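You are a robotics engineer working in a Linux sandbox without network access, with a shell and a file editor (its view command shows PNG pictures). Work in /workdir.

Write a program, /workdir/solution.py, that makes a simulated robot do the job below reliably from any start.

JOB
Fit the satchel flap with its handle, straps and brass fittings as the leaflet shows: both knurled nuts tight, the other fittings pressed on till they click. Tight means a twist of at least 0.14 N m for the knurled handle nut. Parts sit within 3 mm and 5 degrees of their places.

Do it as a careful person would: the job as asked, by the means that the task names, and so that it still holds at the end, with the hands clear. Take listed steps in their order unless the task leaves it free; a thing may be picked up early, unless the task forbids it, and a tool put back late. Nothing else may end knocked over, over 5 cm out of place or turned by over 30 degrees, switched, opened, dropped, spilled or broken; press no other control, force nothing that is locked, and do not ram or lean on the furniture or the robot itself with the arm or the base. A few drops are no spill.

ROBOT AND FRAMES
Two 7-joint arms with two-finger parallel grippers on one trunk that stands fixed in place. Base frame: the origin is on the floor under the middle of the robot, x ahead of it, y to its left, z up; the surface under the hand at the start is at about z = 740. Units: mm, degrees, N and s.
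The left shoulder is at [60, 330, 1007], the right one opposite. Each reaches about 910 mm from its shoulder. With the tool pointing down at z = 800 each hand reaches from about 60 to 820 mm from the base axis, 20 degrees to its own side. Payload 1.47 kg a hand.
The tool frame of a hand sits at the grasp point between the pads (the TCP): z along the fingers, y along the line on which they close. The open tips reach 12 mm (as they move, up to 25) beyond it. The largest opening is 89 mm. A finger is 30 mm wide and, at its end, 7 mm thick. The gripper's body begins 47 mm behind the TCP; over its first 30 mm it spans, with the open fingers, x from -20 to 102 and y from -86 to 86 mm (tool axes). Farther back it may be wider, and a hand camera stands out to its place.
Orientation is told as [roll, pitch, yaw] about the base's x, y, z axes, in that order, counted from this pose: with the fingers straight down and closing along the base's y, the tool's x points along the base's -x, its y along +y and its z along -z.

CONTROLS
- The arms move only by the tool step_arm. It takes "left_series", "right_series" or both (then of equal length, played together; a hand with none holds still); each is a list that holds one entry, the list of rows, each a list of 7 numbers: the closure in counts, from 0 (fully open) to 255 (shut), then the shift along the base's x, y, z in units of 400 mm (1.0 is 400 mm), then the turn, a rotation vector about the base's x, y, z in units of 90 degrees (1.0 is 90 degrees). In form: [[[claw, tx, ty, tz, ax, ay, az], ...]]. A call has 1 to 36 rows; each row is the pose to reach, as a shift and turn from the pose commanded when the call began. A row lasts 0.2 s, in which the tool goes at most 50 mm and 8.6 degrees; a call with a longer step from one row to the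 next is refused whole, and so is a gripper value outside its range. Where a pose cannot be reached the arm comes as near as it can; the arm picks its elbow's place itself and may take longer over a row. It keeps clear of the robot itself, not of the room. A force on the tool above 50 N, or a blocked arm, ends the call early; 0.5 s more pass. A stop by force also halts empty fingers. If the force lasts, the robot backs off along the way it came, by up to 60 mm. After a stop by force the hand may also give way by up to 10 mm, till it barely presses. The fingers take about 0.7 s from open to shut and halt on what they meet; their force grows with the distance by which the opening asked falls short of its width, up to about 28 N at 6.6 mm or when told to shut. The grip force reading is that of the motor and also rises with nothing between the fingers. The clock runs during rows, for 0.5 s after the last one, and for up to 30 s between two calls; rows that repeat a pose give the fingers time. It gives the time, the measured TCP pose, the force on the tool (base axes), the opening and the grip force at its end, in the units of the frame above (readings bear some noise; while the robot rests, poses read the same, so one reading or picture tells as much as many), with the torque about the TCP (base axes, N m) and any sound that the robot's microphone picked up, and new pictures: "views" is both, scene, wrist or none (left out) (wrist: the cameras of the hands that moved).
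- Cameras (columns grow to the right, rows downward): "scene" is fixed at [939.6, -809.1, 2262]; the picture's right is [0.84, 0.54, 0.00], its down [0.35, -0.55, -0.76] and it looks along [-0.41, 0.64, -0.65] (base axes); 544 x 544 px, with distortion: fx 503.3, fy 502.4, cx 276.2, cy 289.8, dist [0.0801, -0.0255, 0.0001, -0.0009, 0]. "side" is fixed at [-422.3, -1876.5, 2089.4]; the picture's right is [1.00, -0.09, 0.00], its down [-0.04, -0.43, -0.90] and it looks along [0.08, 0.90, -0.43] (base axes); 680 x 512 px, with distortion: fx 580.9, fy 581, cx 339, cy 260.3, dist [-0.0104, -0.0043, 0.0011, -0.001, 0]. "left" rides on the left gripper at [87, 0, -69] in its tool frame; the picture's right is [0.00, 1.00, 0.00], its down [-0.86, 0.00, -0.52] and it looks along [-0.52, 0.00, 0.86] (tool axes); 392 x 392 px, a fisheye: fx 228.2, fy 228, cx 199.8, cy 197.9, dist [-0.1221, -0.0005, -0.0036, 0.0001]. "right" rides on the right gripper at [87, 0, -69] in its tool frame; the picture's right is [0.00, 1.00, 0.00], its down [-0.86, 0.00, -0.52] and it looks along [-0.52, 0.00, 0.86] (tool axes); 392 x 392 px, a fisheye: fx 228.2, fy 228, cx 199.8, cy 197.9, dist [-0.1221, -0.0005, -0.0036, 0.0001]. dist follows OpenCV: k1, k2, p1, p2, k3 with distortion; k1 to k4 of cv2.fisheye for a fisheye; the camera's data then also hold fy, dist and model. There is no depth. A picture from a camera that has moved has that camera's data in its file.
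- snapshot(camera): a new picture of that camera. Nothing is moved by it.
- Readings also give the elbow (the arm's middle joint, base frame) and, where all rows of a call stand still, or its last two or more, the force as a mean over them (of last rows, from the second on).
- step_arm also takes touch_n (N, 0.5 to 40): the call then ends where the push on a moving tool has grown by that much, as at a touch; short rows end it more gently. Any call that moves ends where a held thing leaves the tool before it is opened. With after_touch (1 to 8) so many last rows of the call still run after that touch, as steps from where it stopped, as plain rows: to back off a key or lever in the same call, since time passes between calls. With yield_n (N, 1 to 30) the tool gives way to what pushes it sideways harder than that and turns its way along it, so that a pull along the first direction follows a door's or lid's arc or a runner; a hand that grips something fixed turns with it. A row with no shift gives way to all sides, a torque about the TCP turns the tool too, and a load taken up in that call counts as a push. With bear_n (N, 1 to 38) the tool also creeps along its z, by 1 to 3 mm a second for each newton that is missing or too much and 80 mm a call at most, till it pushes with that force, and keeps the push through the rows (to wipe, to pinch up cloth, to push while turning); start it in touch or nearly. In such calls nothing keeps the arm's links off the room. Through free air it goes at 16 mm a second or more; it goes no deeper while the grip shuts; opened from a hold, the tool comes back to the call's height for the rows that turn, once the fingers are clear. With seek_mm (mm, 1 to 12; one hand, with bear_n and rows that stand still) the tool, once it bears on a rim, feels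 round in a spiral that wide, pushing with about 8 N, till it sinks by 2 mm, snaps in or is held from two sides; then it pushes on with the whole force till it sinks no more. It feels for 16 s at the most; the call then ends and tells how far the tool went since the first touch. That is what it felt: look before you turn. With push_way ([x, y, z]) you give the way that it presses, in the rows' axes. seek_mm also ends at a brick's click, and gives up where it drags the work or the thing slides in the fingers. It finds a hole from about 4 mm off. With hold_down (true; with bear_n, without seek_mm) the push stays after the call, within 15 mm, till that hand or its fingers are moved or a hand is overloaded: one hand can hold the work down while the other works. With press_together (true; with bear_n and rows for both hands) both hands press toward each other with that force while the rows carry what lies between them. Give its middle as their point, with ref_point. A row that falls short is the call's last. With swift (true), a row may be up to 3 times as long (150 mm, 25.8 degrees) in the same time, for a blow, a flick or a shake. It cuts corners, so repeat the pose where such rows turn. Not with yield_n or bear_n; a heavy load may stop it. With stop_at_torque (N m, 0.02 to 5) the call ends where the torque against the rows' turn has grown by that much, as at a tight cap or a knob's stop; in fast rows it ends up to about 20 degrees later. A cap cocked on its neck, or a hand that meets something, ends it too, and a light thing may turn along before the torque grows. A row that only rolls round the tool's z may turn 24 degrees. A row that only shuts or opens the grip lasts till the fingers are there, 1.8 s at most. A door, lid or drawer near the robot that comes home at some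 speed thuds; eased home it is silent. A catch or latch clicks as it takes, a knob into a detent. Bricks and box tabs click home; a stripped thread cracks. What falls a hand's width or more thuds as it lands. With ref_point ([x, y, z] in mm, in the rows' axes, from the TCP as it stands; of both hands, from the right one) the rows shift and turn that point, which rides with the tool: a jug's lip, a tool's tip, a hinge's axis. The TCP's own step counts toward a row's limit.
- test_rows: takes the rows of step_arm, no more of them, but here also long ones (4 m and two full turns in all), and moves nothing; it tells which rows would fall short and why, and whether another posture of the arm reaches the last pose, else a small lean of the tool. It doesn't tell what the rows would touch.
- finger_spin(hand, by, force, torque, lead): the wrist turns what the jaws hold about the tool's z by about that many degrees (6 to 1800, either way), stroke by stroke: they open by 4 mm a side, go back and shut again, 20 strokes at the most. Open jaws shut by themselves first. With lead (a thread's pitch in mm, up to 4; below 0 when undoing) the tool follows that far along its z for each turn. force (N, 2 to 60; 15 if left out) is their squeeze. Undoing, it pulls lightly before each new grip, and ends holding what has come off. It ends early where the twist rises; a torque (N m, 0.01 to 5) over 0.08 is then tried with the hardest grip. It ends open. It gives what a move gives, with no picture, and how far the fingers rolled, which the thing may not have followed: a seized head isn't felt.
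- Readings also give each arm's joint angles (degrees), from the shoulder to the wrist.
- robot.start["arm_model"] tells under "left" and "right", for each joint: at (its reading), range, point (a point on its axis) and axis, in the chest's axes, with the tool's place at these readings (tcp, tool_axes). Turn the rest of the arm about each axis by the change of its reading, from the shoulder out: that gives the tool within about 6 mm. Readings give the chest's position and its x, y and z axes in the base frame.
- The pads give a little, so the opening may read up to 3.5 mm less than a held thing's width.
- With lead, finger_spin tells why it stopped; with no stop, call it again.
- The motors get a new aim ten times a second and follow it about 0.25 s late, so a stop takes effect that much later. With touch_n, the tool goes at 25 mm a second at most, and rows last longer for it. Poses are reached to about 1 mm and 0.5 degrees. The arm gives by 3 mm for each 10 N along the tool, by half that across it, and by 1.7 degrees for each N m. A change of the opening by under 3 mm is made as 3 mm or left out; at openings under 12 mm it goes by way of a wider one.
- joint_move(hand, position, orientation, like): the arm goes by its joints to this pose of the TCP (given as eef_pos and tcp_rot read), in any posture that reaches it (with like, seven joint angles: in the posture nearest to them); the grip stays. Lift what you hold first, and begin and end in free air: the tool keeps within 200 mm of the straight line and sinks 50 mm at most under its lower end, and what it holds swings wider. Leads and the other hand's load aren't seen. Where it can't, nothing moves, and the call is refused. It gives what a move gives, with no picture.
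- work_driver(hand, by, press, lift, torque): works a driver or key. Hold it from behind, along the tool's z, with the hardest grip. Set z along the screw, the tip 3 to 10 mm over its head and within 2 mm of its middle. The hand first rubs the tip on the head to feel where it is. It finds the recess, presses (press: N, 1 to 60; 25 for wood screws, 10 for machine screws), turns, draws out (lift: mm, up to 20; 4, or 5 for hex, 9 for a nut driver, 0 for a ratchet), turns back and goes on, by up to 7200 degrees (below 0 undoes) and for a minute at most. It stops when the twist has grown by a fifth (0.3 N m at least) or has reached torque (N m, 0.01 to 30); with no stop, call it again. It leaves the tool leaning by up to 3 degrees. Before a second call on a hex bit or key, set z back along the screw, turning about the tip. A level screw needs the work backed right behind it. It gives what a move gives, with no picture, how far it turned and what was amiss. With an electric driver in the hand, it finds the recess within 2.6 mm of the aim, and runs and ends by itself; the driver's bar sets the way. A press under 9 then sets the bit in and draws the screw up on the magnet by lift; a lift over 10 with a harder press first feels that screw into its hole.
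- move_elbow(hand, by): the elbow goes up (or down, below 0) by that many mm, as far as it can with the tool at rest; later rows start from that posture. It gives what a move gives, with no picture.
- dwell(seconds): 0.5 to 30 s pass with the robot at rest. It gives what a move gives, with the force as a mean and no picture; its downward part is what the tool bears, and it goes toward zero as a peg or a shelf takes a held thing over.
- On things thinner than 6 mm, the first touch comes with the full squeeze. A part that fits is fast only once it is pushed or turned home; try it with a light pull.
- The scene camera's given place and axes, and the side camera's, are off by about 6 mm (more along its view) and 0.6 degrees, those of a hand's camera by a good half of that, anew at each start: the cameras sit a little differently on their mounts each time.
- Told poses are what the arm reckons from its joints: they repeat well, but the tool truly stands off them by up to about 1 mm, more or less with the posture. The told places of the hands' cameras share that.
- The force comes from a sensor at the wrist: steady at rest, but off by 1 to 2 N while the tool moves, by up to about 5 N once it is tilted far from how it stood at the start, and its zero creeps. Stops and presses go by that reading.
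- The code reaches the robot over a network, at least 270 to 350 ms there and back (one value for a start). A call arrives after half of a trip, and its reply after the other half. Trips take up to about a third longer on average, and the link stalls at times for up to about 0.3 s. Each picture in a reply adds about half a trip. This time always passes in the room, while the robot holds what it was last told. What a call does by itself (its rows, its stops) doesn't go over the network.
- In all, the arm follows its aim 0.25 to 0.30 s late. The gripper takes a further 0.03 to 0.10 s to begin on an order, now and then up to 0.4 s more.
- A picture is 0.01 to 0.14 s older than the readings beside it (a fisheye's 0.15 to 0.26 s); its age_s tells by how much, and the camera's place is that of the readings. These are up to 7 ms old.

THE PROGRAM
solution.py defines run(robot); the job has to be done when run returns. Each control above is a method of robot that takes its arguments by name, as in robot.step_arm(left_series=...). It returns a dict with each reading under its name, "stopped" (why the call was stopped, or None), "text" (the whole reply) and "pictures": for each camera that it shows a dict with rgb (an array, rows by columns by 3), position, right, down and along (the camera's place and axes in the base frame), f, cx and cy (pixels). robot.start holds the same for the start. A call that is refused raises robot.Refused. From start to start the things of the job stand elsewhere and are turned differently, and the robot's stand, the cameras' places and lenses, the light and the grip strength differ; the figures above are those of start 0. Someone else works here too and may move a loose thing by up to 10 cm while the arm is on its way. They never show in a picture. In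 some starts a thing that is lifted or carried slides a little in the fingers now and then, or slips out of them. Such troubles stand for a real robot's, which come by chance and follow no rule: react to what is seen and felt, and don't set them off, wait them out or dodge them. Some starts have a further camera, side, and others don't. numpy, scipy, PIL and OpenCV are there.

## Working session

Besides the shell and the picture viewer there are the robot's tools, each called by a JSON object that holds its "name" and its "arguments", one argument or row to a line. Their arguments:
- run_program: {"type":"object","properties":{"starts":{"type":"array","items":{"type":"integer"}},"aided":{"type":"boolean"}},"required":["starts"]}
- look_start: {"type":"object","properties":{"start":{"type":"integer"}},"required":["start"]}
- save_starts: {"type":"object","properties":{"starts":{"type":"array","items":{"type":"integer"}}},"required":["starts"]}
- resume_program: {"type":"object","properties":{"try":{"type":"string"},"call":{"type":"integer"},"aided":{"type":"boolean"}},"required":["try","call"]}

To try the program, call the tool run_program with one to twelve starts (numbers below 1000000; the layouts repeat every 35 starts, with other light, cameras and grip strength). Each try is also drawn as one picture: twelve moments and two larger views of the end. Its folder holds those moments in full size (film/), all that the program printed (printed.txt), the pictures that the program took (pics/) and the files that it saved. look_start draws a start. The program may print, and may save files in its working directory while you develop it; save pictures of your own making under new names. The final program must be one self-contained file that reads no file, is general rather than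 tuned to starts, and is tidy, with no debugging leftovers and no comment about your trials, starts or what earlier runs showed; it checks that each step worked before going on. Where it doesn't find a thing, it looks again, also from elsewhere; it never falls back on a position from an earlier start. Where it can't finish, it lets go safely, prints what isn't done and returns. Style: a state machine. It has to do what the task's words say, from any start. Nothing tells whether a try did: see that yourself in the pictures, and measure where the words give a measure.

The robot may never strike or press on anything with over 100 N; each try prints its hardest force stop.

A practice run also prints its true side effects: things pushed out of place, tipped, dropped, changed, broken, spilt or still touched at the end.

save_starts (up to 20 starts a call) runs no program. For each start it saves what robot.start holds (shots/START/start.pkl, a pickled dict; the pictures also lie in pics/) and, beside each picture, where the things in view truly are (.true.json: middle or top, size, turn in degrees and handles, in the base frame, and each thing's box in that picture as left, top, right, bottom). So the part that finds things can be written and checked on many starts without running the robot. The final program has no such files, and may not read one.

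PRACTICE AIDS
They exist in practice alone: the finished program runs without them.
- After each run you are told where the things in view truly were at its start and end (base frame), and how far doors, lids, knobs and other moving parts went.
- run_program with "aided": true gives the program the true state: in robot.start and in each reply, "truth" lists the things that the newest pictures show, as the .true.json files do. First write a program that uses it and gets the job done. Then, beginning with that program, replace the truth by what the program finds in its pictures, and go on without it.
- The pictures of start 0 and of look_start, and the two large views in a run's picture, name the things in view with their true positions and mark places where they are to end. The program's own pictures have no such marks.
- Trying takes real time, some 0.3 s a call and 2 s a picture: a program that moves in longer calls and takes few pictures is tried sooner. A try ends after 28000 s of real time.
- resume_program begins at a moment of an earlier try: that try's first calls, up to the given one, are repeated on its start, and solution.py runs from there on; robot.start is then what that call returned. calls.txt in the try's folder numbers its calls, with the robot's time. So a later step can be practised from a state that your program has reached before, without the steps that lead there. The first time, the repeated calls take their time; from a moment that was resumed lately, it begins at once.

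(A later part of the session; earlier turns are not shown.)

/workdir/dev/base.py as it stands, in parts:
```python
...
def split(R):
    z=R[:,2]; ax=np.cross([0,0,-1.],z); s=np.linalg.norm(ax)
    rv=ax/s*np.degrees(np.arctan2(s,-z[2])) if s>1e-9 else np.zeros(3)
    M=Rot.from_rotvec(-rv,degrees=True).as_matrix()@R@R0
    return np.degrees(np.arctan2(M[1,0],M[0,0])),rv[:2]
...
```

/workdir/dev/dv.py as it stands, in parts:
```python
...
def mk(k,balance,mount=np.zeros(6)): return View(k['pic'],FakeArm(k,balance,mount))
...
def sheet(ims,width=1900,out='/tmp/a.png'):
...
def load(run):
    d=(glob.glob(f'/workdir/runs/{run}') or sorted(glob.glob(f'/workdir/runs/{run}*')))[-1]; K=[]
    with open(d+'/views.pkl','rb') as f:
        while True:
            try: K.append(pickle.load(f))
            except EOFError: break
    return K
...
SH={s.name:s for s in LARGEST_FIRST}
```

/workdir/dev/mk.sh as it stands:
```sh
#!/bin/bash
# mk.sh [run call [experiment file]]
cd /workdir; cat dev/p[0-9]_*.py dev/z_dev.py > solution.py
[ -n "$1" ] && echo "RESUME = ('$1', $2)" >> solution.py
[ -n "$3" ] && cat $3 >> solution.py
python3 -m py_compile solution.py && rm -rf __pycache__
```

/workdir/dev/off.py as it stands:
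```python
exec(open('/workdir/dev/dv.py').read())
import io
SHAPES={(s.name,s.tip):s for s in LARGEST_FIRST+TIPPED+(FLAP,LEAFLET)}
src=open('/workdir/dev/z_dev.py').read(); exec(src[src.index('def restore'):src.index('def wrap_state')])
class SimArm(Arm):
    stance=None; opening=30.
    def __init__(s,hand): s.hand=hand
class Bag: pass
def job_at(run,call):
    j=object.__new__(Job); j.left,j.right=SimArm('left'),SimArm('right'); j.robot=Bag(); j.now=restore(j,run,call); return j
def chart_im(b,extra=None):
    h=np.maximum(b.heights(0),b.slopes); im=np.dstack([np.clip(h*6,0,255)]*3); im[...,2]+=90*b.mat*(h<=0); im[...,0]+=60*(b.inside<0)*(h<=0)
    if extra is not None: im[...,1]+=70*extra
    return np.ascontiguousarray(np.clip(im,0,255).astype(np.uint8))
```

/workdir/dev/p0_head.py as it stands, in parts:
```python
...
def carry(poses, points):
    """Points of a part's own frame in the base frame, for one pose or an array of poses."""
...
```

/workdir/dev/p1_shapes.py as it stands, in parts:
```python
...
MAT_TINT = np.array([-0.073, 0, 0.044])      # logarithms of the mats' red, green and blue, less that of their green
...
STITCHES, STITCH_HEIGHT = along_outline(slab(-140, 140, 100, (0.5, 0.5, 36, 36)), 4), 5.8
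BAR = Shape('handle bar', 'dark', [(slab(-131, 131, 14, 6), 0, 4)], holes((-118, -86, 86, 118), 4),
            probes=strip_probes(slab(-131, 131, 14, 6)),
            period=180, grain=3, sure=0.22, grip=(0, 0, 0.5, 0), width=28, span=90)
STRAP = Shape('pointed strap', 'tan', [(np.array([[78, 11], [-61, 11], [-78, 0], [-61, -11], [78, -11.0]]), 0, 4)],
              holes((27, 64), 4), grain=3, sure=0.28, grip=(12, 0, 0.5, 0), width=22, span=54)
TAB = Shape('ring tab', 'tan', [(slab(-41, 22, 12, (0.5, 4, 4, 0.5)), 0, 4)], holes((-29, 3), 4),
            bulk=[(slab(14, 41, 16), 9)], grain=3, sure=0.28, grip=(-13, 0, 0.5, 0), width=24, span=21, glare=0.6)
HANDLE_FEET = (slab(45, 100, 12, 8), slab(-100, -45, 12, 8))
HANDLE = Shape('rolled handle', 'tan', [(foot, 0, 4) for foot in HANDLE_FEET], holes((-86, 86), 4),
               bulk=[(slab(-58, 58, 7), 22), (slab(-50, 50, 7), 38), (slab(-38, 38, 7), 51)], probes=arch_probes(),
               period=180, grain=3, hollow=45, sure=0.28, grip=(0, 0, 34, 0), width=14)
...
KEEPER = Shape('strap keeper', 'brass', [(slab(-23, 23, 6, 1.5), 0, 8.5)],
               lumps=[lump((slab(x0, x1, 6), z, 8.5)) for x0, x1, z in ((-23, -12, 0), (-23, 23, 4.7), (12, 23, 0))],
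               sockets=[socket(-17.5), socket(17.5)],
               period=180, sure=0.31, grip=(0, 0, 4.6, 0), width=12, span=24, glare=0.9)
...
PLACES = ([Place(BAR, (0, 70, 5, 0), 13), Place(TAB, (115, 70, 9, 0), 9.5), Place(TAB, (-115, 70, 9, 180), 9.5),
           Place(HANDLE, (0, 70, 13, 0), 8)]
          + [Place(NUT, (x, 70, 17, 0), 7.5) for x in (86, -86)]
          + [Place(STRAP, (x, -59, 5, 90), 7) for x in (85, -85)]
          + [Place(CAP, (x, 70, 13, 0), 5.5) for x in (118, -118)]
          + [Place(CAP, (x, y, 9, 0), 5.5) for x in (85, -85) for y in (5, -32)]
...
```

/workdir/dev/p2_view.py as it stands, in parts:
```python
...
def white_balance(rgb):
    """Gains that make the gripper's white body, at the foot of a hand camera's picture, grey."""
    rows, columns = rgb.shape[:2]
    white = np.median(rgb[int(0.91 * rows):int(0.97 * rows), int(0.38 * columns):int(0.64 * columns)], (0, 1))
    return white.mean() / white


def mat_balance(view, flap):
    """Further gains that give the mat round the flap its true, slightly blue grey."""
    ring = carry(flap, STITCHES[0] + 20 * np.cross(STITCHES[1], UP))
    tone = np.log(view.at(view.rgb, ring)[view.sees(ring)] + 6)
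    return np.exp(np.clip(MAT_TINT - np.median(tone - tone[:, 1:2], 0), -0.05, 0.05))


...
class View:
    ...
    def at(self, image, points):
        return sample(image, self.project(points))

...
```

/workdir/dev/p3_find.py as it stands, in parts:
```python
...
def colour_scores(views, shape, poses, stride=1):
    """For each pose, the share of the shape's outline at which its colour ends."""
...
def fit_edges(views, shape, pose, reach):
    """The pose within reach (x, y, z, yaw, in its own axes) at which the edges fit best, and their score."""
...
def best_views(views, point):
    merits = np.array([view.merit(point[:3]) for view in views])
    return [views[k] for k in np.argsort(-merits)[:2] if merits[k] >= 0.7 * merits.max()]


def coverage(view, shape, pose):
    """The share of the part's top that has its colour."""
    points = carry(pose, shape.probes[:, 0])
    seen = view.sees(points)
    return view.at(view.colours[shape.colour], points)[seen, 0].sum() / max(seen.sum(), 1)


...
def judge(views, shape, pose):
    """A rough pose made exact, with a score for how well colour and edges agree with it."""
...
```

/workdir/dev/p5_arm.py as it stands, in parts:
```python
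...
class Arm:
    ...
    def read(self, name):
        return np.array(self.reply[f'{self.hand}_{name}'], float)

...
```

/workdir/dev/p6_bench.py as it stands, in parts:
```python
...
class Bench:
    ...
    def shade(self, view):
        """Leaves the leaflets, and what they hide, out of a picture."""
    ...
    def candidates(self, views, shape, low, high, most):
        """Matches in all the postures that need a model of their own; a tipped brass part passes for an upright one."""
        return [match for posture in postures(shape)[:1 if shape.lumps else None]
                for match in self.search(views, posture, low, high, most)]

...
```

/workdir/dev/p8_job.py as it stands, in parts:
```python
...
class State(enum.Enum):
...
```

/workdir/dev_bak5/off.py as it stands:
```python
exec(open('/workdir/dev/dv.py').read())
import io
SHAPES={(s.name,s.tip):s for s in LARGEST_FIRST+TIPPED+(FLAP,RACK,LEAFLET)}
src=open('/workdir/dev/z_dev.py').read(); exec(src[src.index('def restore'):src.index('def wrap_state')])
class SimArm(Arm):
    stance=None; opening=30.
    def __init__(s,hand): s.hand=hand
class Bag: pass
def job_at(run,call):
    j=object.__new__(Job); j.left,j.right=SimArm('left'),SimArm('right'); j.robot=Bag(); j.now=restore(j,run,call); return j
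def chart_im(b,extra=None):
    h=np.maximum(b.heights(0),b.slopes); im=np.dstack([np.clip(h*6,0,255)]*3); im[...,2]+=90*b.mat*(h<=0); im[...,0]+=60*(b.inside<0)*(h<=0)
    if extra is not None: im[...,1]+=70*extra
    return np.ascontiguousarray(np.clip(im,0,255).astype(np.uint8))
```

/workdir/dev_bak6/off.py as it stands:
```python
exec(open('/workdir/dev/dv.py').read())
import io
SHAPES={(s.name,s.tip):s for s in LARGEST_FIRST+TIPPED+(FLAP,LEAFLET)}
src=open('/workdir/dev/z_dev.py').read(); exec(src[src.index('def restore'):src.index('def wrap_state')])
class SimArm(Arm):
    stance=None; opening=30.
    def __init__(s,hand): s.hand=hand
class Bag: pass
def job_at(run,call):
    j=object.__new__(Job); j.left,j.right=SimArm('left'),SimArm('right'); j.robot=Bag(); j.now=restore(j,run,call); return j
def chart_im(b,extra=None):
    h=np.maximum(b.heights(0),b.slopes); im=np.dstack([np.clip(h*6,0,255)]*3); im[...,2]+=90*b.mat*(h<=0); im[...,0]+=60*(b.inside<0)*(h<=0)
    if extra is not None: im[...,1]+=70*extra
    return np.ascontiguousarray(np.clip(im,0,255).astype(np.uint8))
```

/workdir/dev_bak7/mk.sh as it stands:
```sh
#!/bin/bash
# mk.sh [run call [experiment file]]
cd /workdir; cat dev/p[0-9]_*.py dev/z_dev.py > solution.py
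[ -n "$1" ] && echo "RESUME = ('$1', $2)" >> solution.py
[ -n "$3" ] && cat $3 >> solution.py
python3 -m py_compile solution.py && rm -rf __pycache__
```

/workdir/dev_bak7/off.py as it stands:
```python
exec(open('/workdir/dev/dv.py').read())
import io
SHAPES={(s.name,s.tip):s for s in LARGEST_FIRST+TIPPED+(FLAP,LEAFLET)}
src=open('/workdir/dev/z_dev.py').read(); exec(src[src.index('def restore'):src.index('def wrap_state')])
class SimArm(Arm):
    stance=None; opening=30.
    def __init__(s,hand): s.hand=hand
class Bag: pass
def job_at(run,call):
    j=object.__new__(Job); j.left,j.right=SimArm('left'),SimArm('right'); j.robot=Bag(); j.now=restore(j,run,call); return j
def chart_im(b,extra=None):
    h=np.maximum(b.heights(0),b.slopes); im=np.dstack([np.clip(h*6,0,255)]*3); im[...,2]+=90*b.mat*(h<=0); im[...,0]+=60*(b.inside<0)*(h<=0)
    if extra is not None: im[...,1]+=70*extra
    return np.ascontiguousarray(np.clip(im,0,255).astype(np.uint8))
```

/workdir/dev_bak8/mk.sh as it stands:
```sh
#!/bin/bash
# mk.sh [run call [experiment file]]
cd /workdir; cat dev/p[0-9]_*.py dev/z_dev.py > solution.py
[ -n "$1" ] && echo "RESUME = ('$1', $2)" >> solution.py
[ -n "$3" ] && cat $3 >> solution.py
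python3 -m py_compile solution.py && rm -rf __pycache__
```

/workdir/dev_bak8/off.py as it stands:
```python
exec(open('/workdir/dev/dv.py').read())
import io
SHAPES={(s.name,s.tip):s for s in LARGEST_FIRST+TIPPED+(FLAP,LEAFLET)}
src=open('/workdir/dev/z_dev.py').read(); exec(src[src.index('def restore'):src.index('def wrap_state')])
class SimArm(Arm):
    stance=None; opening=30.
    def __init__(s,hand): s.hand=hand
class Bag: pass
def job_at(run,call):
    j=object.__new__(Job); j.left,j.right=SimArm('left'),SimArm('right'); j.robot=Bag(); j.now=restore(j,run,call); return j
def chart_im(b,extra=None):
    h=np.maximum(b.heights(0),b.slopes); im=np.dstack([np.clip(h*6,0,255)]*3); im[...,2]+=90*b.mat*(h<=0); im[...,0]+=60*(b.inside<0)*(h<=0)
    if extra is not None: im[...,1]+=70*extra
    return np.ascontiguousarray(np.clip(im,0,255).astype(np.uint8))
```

View /tmp/a.png

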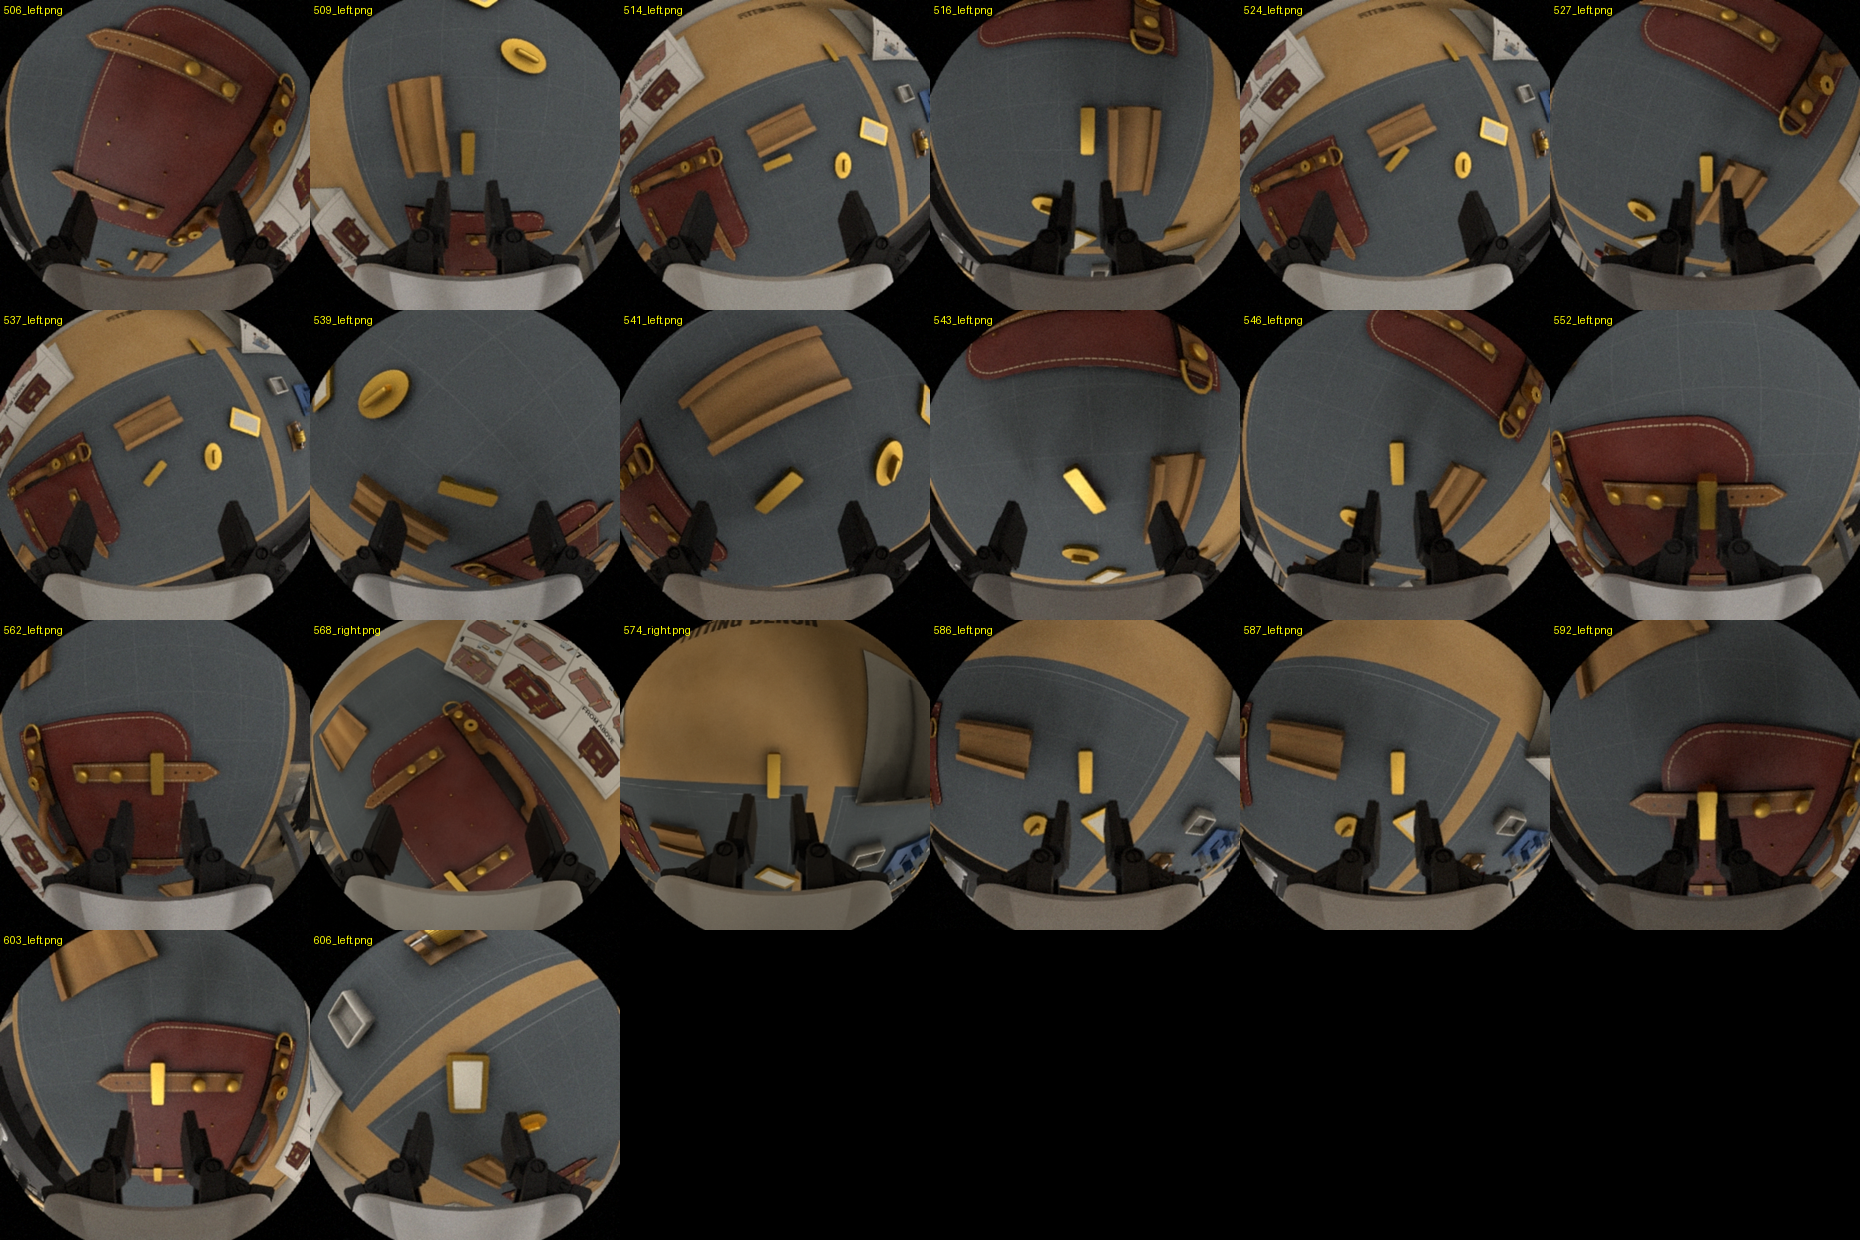

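```bash
cd /workdir; cat > /tmp/f4.py <<'E'
exec(open('/workdir/dev/off.py').read())
run=sys.argv[1]
K=load(run); j=job_at(run,int(sys.argv[2]))
print(len(K),[k['state'] for k in K], K[0]['balance'], j.left.balance, j.left.mount, j.bench.leaflets)
views=[j.bench.shade(mk(k,j.left.balance,j.left.mount)) for k in K if k['state']=='survey'][-9:]
T=K[3]['truth']
b=j.bench; b.homes=[]; b.loose=[]
for n,p in (('handle bar',(555,500,754,8)),('pointed strap',(547,560,754,8)),('pointed strap',(547,560,754,188)),('pointed strap',(538,619,754,8)),('ring tab',(697,59,754,-1)),('ring tab',(697,59,754,179)),('rolled handle',(466,258,740,-103))):
    sh=SH[n]; p=np.array(p,float); s,q=judge(views,sh,p); bv=best_views(views,p)
    print(n,round(s,2),q.round(1),'col',colour_scores(views,sh,q[None]).round(2),'edge',round(fit_edges(bv,sh,q,(1,1,0,1))[1],2),'cov',round(coverage(bv[0],sh,q),2),'inside',b.at(b.inside,q),[views.index(v) for v in bv], np.median(bv[0].at(np.log(bv[0].rgb+6),carry(q,sh.probes[:,0])),0).round(2))
for sh in (BAR,STRAP,TAB,HANDLE):
    print(sh.name,[(m.pose.round().tolist(),round(m.score,2)) for m in b.candidates(views,sh,b.low+60,b.high-60,8)])
ims=[]
for v in (views[2],views[4]):
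    ims+=[np.clip(v.rgb*1.3,0,255).astype(np.uint8)]+[np.dstack([(v.colours[c][...,0]*255*v.clear).astype(np.uint8)]*3) for c in ('tan','dark','wood')]
sheet(ims,1600)
E
python3 /tmp/f4.py 057_start25 22
```

```text
16 ['survey', 'survey', 'survey', 'survey', 'survey', 'survey', 'survey', 'survey', 'survey', 'survey', 'survey', 'survey', 'calibrate', 'calibrate', 'calibrate', 'calibrate'] [0.79 1.08 1.23] [0.84 1.08 1.17] [ 1.07  0.94 12.36  0.01  0.07 -0.28] [array([ 775.73, -430.59,  740.  ,    0.  ]), array([826.73, 220.41, 740.  ,  -2.  ])]
handle bar 0.02 [554.1 501.  754.    8.4] col [0.] edge 0.41 cov 0.02 inside 310.0 [2, 1] [3.88 3.99 3.94]
pointed strap 0.0 [546.2 561.1 754.    8.2] col [0.] edge 0.5 cov 0.0 inside 302.0 [2, 1] [4.71 4.6  4.21]
pointed strap 0.0 [553.6 562.6 754.  188.2] col [0.] edge 0.37 cov 0.0 inside 310.0 [2, 1] [4.7  4.57 4.19]
pointed strap 0.0 [537.6 620.3 754.    8.3] col [0.] edge 0.49 cov 0.0 inside 294.0 [1, 2] [4.49 4.39 4.  ]
ring tab 0.0 [698.6  60.6 754.   -1.1] col [0.] edge 0.48 cov 0.0 inside 456.0 [4, 0] [4.63 4.47 4.04]
ring tab 0.0 [704.   61.  754.  181.7] col [0.] edge 0.35 cov 0.0 inside 460.0 [4, 0] [4.53 4.41 3.99]
rolled handle 0.0 [ 465.9  258.6  740.  -102.8] col [0.] edge 0.48 cov 0.0 inside 24.0 [8] [4.56 4.36 3.84]
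handle bar []
pointed strap []
ring tab []
rolled handle []
```

View /tmp/a.png

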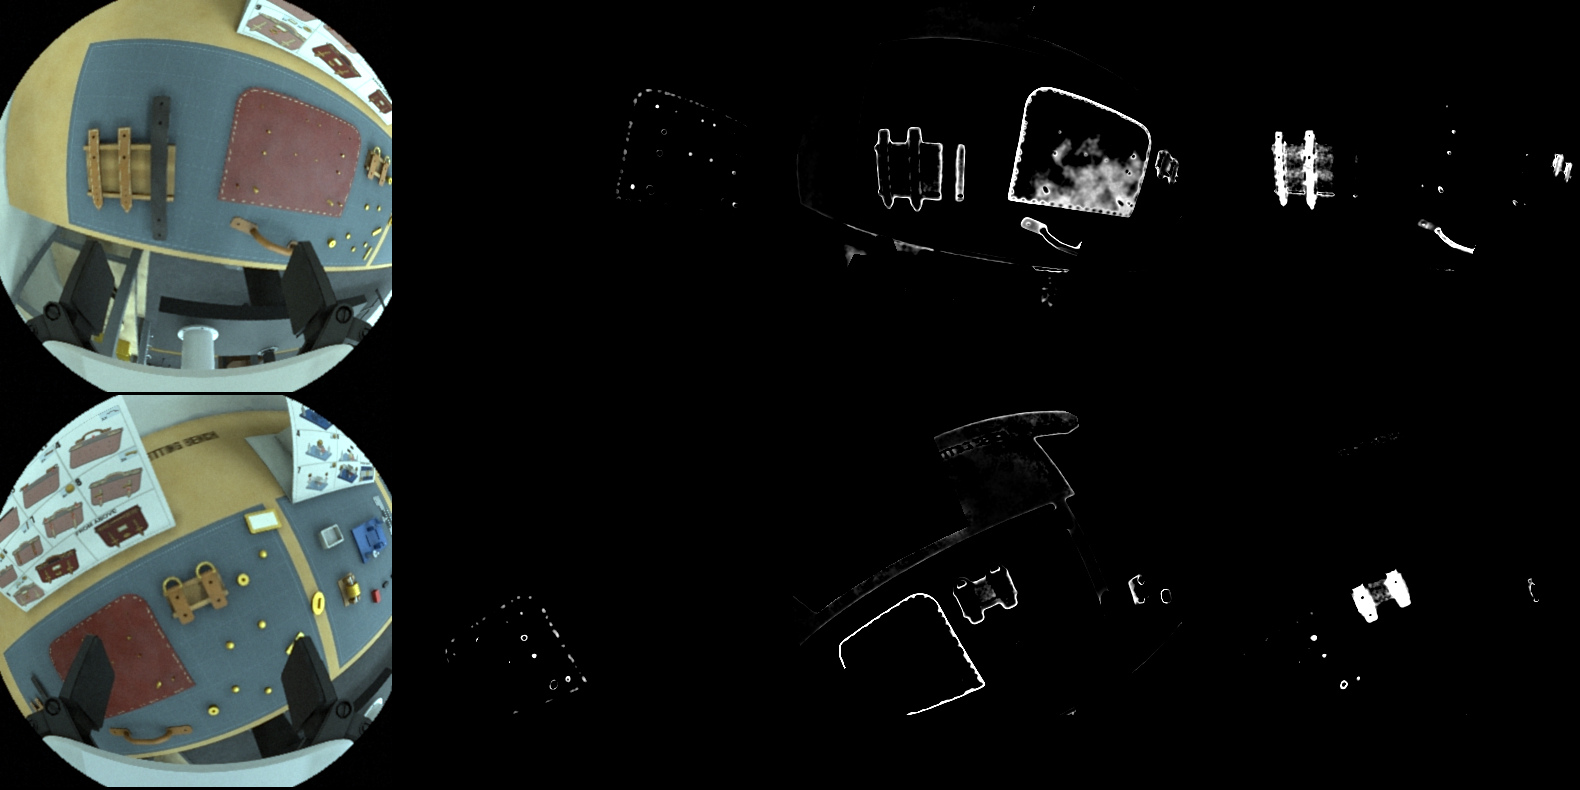

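```bash
cd /workdir; cat > dev/x_some.py <<'E'

def experiment(j):
    j.todo = PLACES[:3] + [p for p in PLACES if p.shape is KEEPER][:1]
    j.prepare = lambda: State.CHOOSE
    j.review = lambda: State.END
    j.run()
E
dev/mk.sh none 0 dev/x_some.py; cat > /tmp/f5.py <<'E'
exec(open('/workdir/dev/dv.py').read())
seen={}
def shift(rgb,g):
    r,c=rgb.shape[:2]
    px=cv2.blur(rgb.astype(np.float32),(5,5))[int(.1*r):int(.6*r):3,int(.2*c):int(.8*c):3].reshape(-1,3)
    for rad in (.35,.25,.15,.08,.08):
        t=np.log(px*g+6); t=t-t[:,1:2]-MAT_TINT
        m=np.linalg.norm(t,axis=1)<rad
        if m.sum()>20: g=g*np.exp(-np.median(t[m],0))
    return g
def ch(g): t=np.log(g); return (t-t[1])[[0,2]]
for d in sorted(glob.glob('/workdir/runs/*')):
    s=int(d.split('start')[-1])
    if s in seen or not glob.glob(d+'/views.pkl') or int(d.split('/')[-1][:3])<30: continue
    K=[]
    with open(d+'/views.pkl','rb') as f:
        try:
            while len(K)<20: K.append(pickle.load(f))
        except EOFError: pass
    C=[k for k in K if k['state']=='calibrate' and k['hand']=='left']
    if not C or not glob.glob(d+'/pics/000_left.png'): continue
    rgb=np.array(Image.open(d+'/pics/000_left.png').convert('RGB'))
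    g0=white_balance(rgb); g=g0.copy()
    for _ in range(8): g=g*mat_balance(mk(C[0],g),C[0]['flap'])
    g1=shift(rgb,g0); g2=white_balance(K[0]['pic']['rgb']); g3=shift(K[0]['pic']['rgb'],g0)
    seen[s]=np.r_[ch(g),ch(g0/g),ch(g1/g),ch(g2/g),ch(g3/g)]
A=np.array(list(seen.values()))
print(len(A)); print(A.mean(0)); print(A.std(0)); print(A.min(0)); print(A.max(0))
for s,v in seen.items():
    if np.abs(v[2:]).max()>.12: print(s,v)
E
python3 /tmp/f5.py
```

```text
67
[-0.03  0.06 -0.01  0.   -0.03  0.02 -0.02  0.04 -0.01  0.01]
[0.04 0.04 0.03 0.02 0.05 0.03 0.01 0.01 0.03 0.03]
[-0.15 -0.03 -0.24 -0.02 -0.14 -0.01 -0.04  0.02 -0.11 -0.01]
[0.06 0.15 0.02 0.09 0.01 0.09 0.   0.06 0.02 0.1 ]
50 [-0.14  0.14  0.01 -0.02 -0.14  0.09  0.    0.03 -0.    0.  ]
25 [-0.06  0.06 -0.24  0.07 -0.09  0.06 -0.04  0.06  0.02 -0.  ]
```

{"name": "run_program", "arguments": {
  "starts": [26],
  "aided": true
}}

```text
start 26: the program crashed; ended at 61 s after 20 calls; force stops 0; side effects: none; picture: runs/058_start26/film.png
truly, at the start (base frame, mm): satchel flap middle [587.0, 338.0, 753.0], turned -92.0 degrees; handle bar middle [480.0, 563.0, 756.0], turned 16.0 degrees; pointed strap middle [464.0, 621.0, 756.0], turned -74.0 degrees; pointed strap middle [447.0, 679.0, 756.0], turned -74.0 degrees; ring tab middle [646.0, 104.0, 758.0], turned 4.0 degrees; ring tab middle [650.0, 44.0, 758.0], turned 4.0 degrees; rolled handle middle [412.0, 319.0, 765.0], turned 97.0 degrees; knurled handle nut middle [566.0, 146.0, 748.0], turned -150.0 degrees; strap keeper middle [757.0, -74.0, 744.0], turned 1.0 degrees; knurled handle nut middle [374.0, 14.0, 748.0], turned -102.0 degrees; strap keeper middle [602.0, 103.0, 744.0], turned -90.0 degrees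; rivet cap middle [451.0, 157.0, 745.0], turned -72.0 degrees; rivet cap middle [450.0, 120.0, 745.0], turned 172.0 degrees; rivet cap middle [404.0, 462.0, 745.0], turned -137.0 degrees; rivet cap middle [483.0, -142.0, 745.0], turned 28.0 degrees; rivet cap middle [508.0, 114.0, 745.0], turned 166.0 degrees
truly, at the end (base frame, mm): satchel flap middle [587.0, 338.0, 753.0], turned -92.0 degrees; handle bar middle [480.0, 563.0, 756.0], turned 16.0 degrees; pointed strap middle [464.0, 621.0, 756.0], turned -74.0 degrees; pointed strap middle [447.0, 679.0, 756.0], turned -74.0 degrees; ring tab middle [646.0, 104.0, 758.0], turned 4.0 degrees; ring tab middle [650.0, 44.0, 758.0], turned 4.0 degrees; rolled handle middle [412.0, 319.0, 765.0], turned 97.0 degrees; knurled handle nut middle [566.0, 146.0, 748.0], turned -150.0 degrees; strap keeper middle [757.0, -74.0, 744.0], turned 1.0 degrees; knurled handle nut middle [374.0, 14.0, 748.0], turned -102.0 degrees; strap keeper middle [602.0, 103.0, 744.0], turned -90.0 degrees; rivet cap middle [451.0, 157.0, 745.0], turned -72.0 degrees; rivet cap middle [826.0, 118.0, 745.0], turned -25.0 degrees; rivet cap middle [404.0, 462.0, 745.0], turned -137.0 degrees; rivet cap middle [483.0, -142.0, 745.0], turned 28.0 degrees; oval turn lock middle [554.0, 4.0, 749.0], turned -21.0 degrees
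Traceback (most recent call last):
  File "solution.py", line 2045, in run
    j.prepare(); j.survey(); j.calibrate(); j.list_parts(); snapshot(j, 'choose'); return experiment(j)
                                                                                          ~~~~~~~~~~^^^
  File "solution.py", line 2055, in experiment
    j.run()
    ~~~~~^^
  File "solution.py", line 1440, in run
    state = getattr(self, state.name.lower())()
  File "solution.py", line 2022, in g
    snapshot(self, name)
    ~~~~~~~~^^^^^^^^^^^^
  File "solution.py", line 1998, in snapshot
    b = io.BytesIO(); Pk(b).dump((name, d, arms)); pickle.dump((j.robot.n, b.getvalue()), open('snaps.pkl', 'ab'))
                      ~~~~~~~~~~^^^^^^^^^^^^^^^^^
AttributeError: Can't get local object 'experiment.<locals>.<lambda>'
```

```bash
cd /workdir; ls dev runs | head -120; wc -l dev/p*.py; cat dev/final.sh dev/mk.sh
```

```text
dev:
base.py
cal5.pkl
calib0.py
cam.py
col.py
crop.py
dv.py
e1.py
e10.py
e11.py
e12.py
e2.py
e3.py
e4.py
e5.py
e6.py
e7.py
e8.py
e9.py
ed.py
ends.py
final.sh
final_v1.txt
kin.py
lay.py
lg.sh
lr.py
mk.sh
mkr.sh
mont.py
off.py
old
p0_head.py
p1_shapes.py
p2_view.py
p3_find.py
p5_arm.py
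p6_bench.py
p7_plan.py
p8_job.py
pr.sh
prep.py
pv.py
s1.py
s2.py
seat2.py
seats.py
sheet.py
stats.py
sv.py
t1.py
t4.py
v1.py
v2.py
v3.py
x1.py
x2.py
x_drag.py
x_lib.py
x_list.py
x_nut.py
x_one.py
x_some.py
x_spiral.py
x_stress.py
xlib.py
z_dev.py

runs:
002_start0
003_start0
004_start5
005_start5
006_start5
007_start5
008_start5
009_start5
010_start5
011_start5
012_start5
013_start5
014_start5
015_start5
016_start0
016_start11
016_start7
016_start9
017_start1
017_start10
017_start11
017_start18
017_start7
017_start9
018_start18
019_start18
020_start18
021_start5
022_start5
023_start5
024_start5
025_start5
026_start5
027_start4
027_start5
028_start0
028_start1
028_start5
028_start9
029_start11
029_start18
029_start2
029_start5
029_start7
029_start9
030_start4
031_start4
032_start4
033_start11
033_start18
   110 dev/p0_head.py
   225 dev/p1_shapes.py
   138 dev/p2_view.py
   220 dev/p3_find.py
   217 dev/p5_arm.py
   183 dev/p6_bench.py
   289 dev/p7_plan.py
   545 dev/p8_job.py
    18 dev/prep.py
    12 dev/pv.py
  1957 total
#!/bin/bash
cd /workdir; cat dev/p[0-9]_*.py | grep -v '^ *note(' > solution.py
python3 -m py_compile solution.py && rm -rf __pycache__
#!/bin/bash
# mk.sh [run call [experiment file]]
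cd /workdir; cat dev/p[0-9]_*.py dev/z_dev.py > solution.py
[ -n "$1" ] && echo "RESUME = ('$1', $2)" >> solution.py
[ -n "$3" ] && cat $3 >> solution.py
python3 -m py_compile solution.py && rm -rf __pycache__
```

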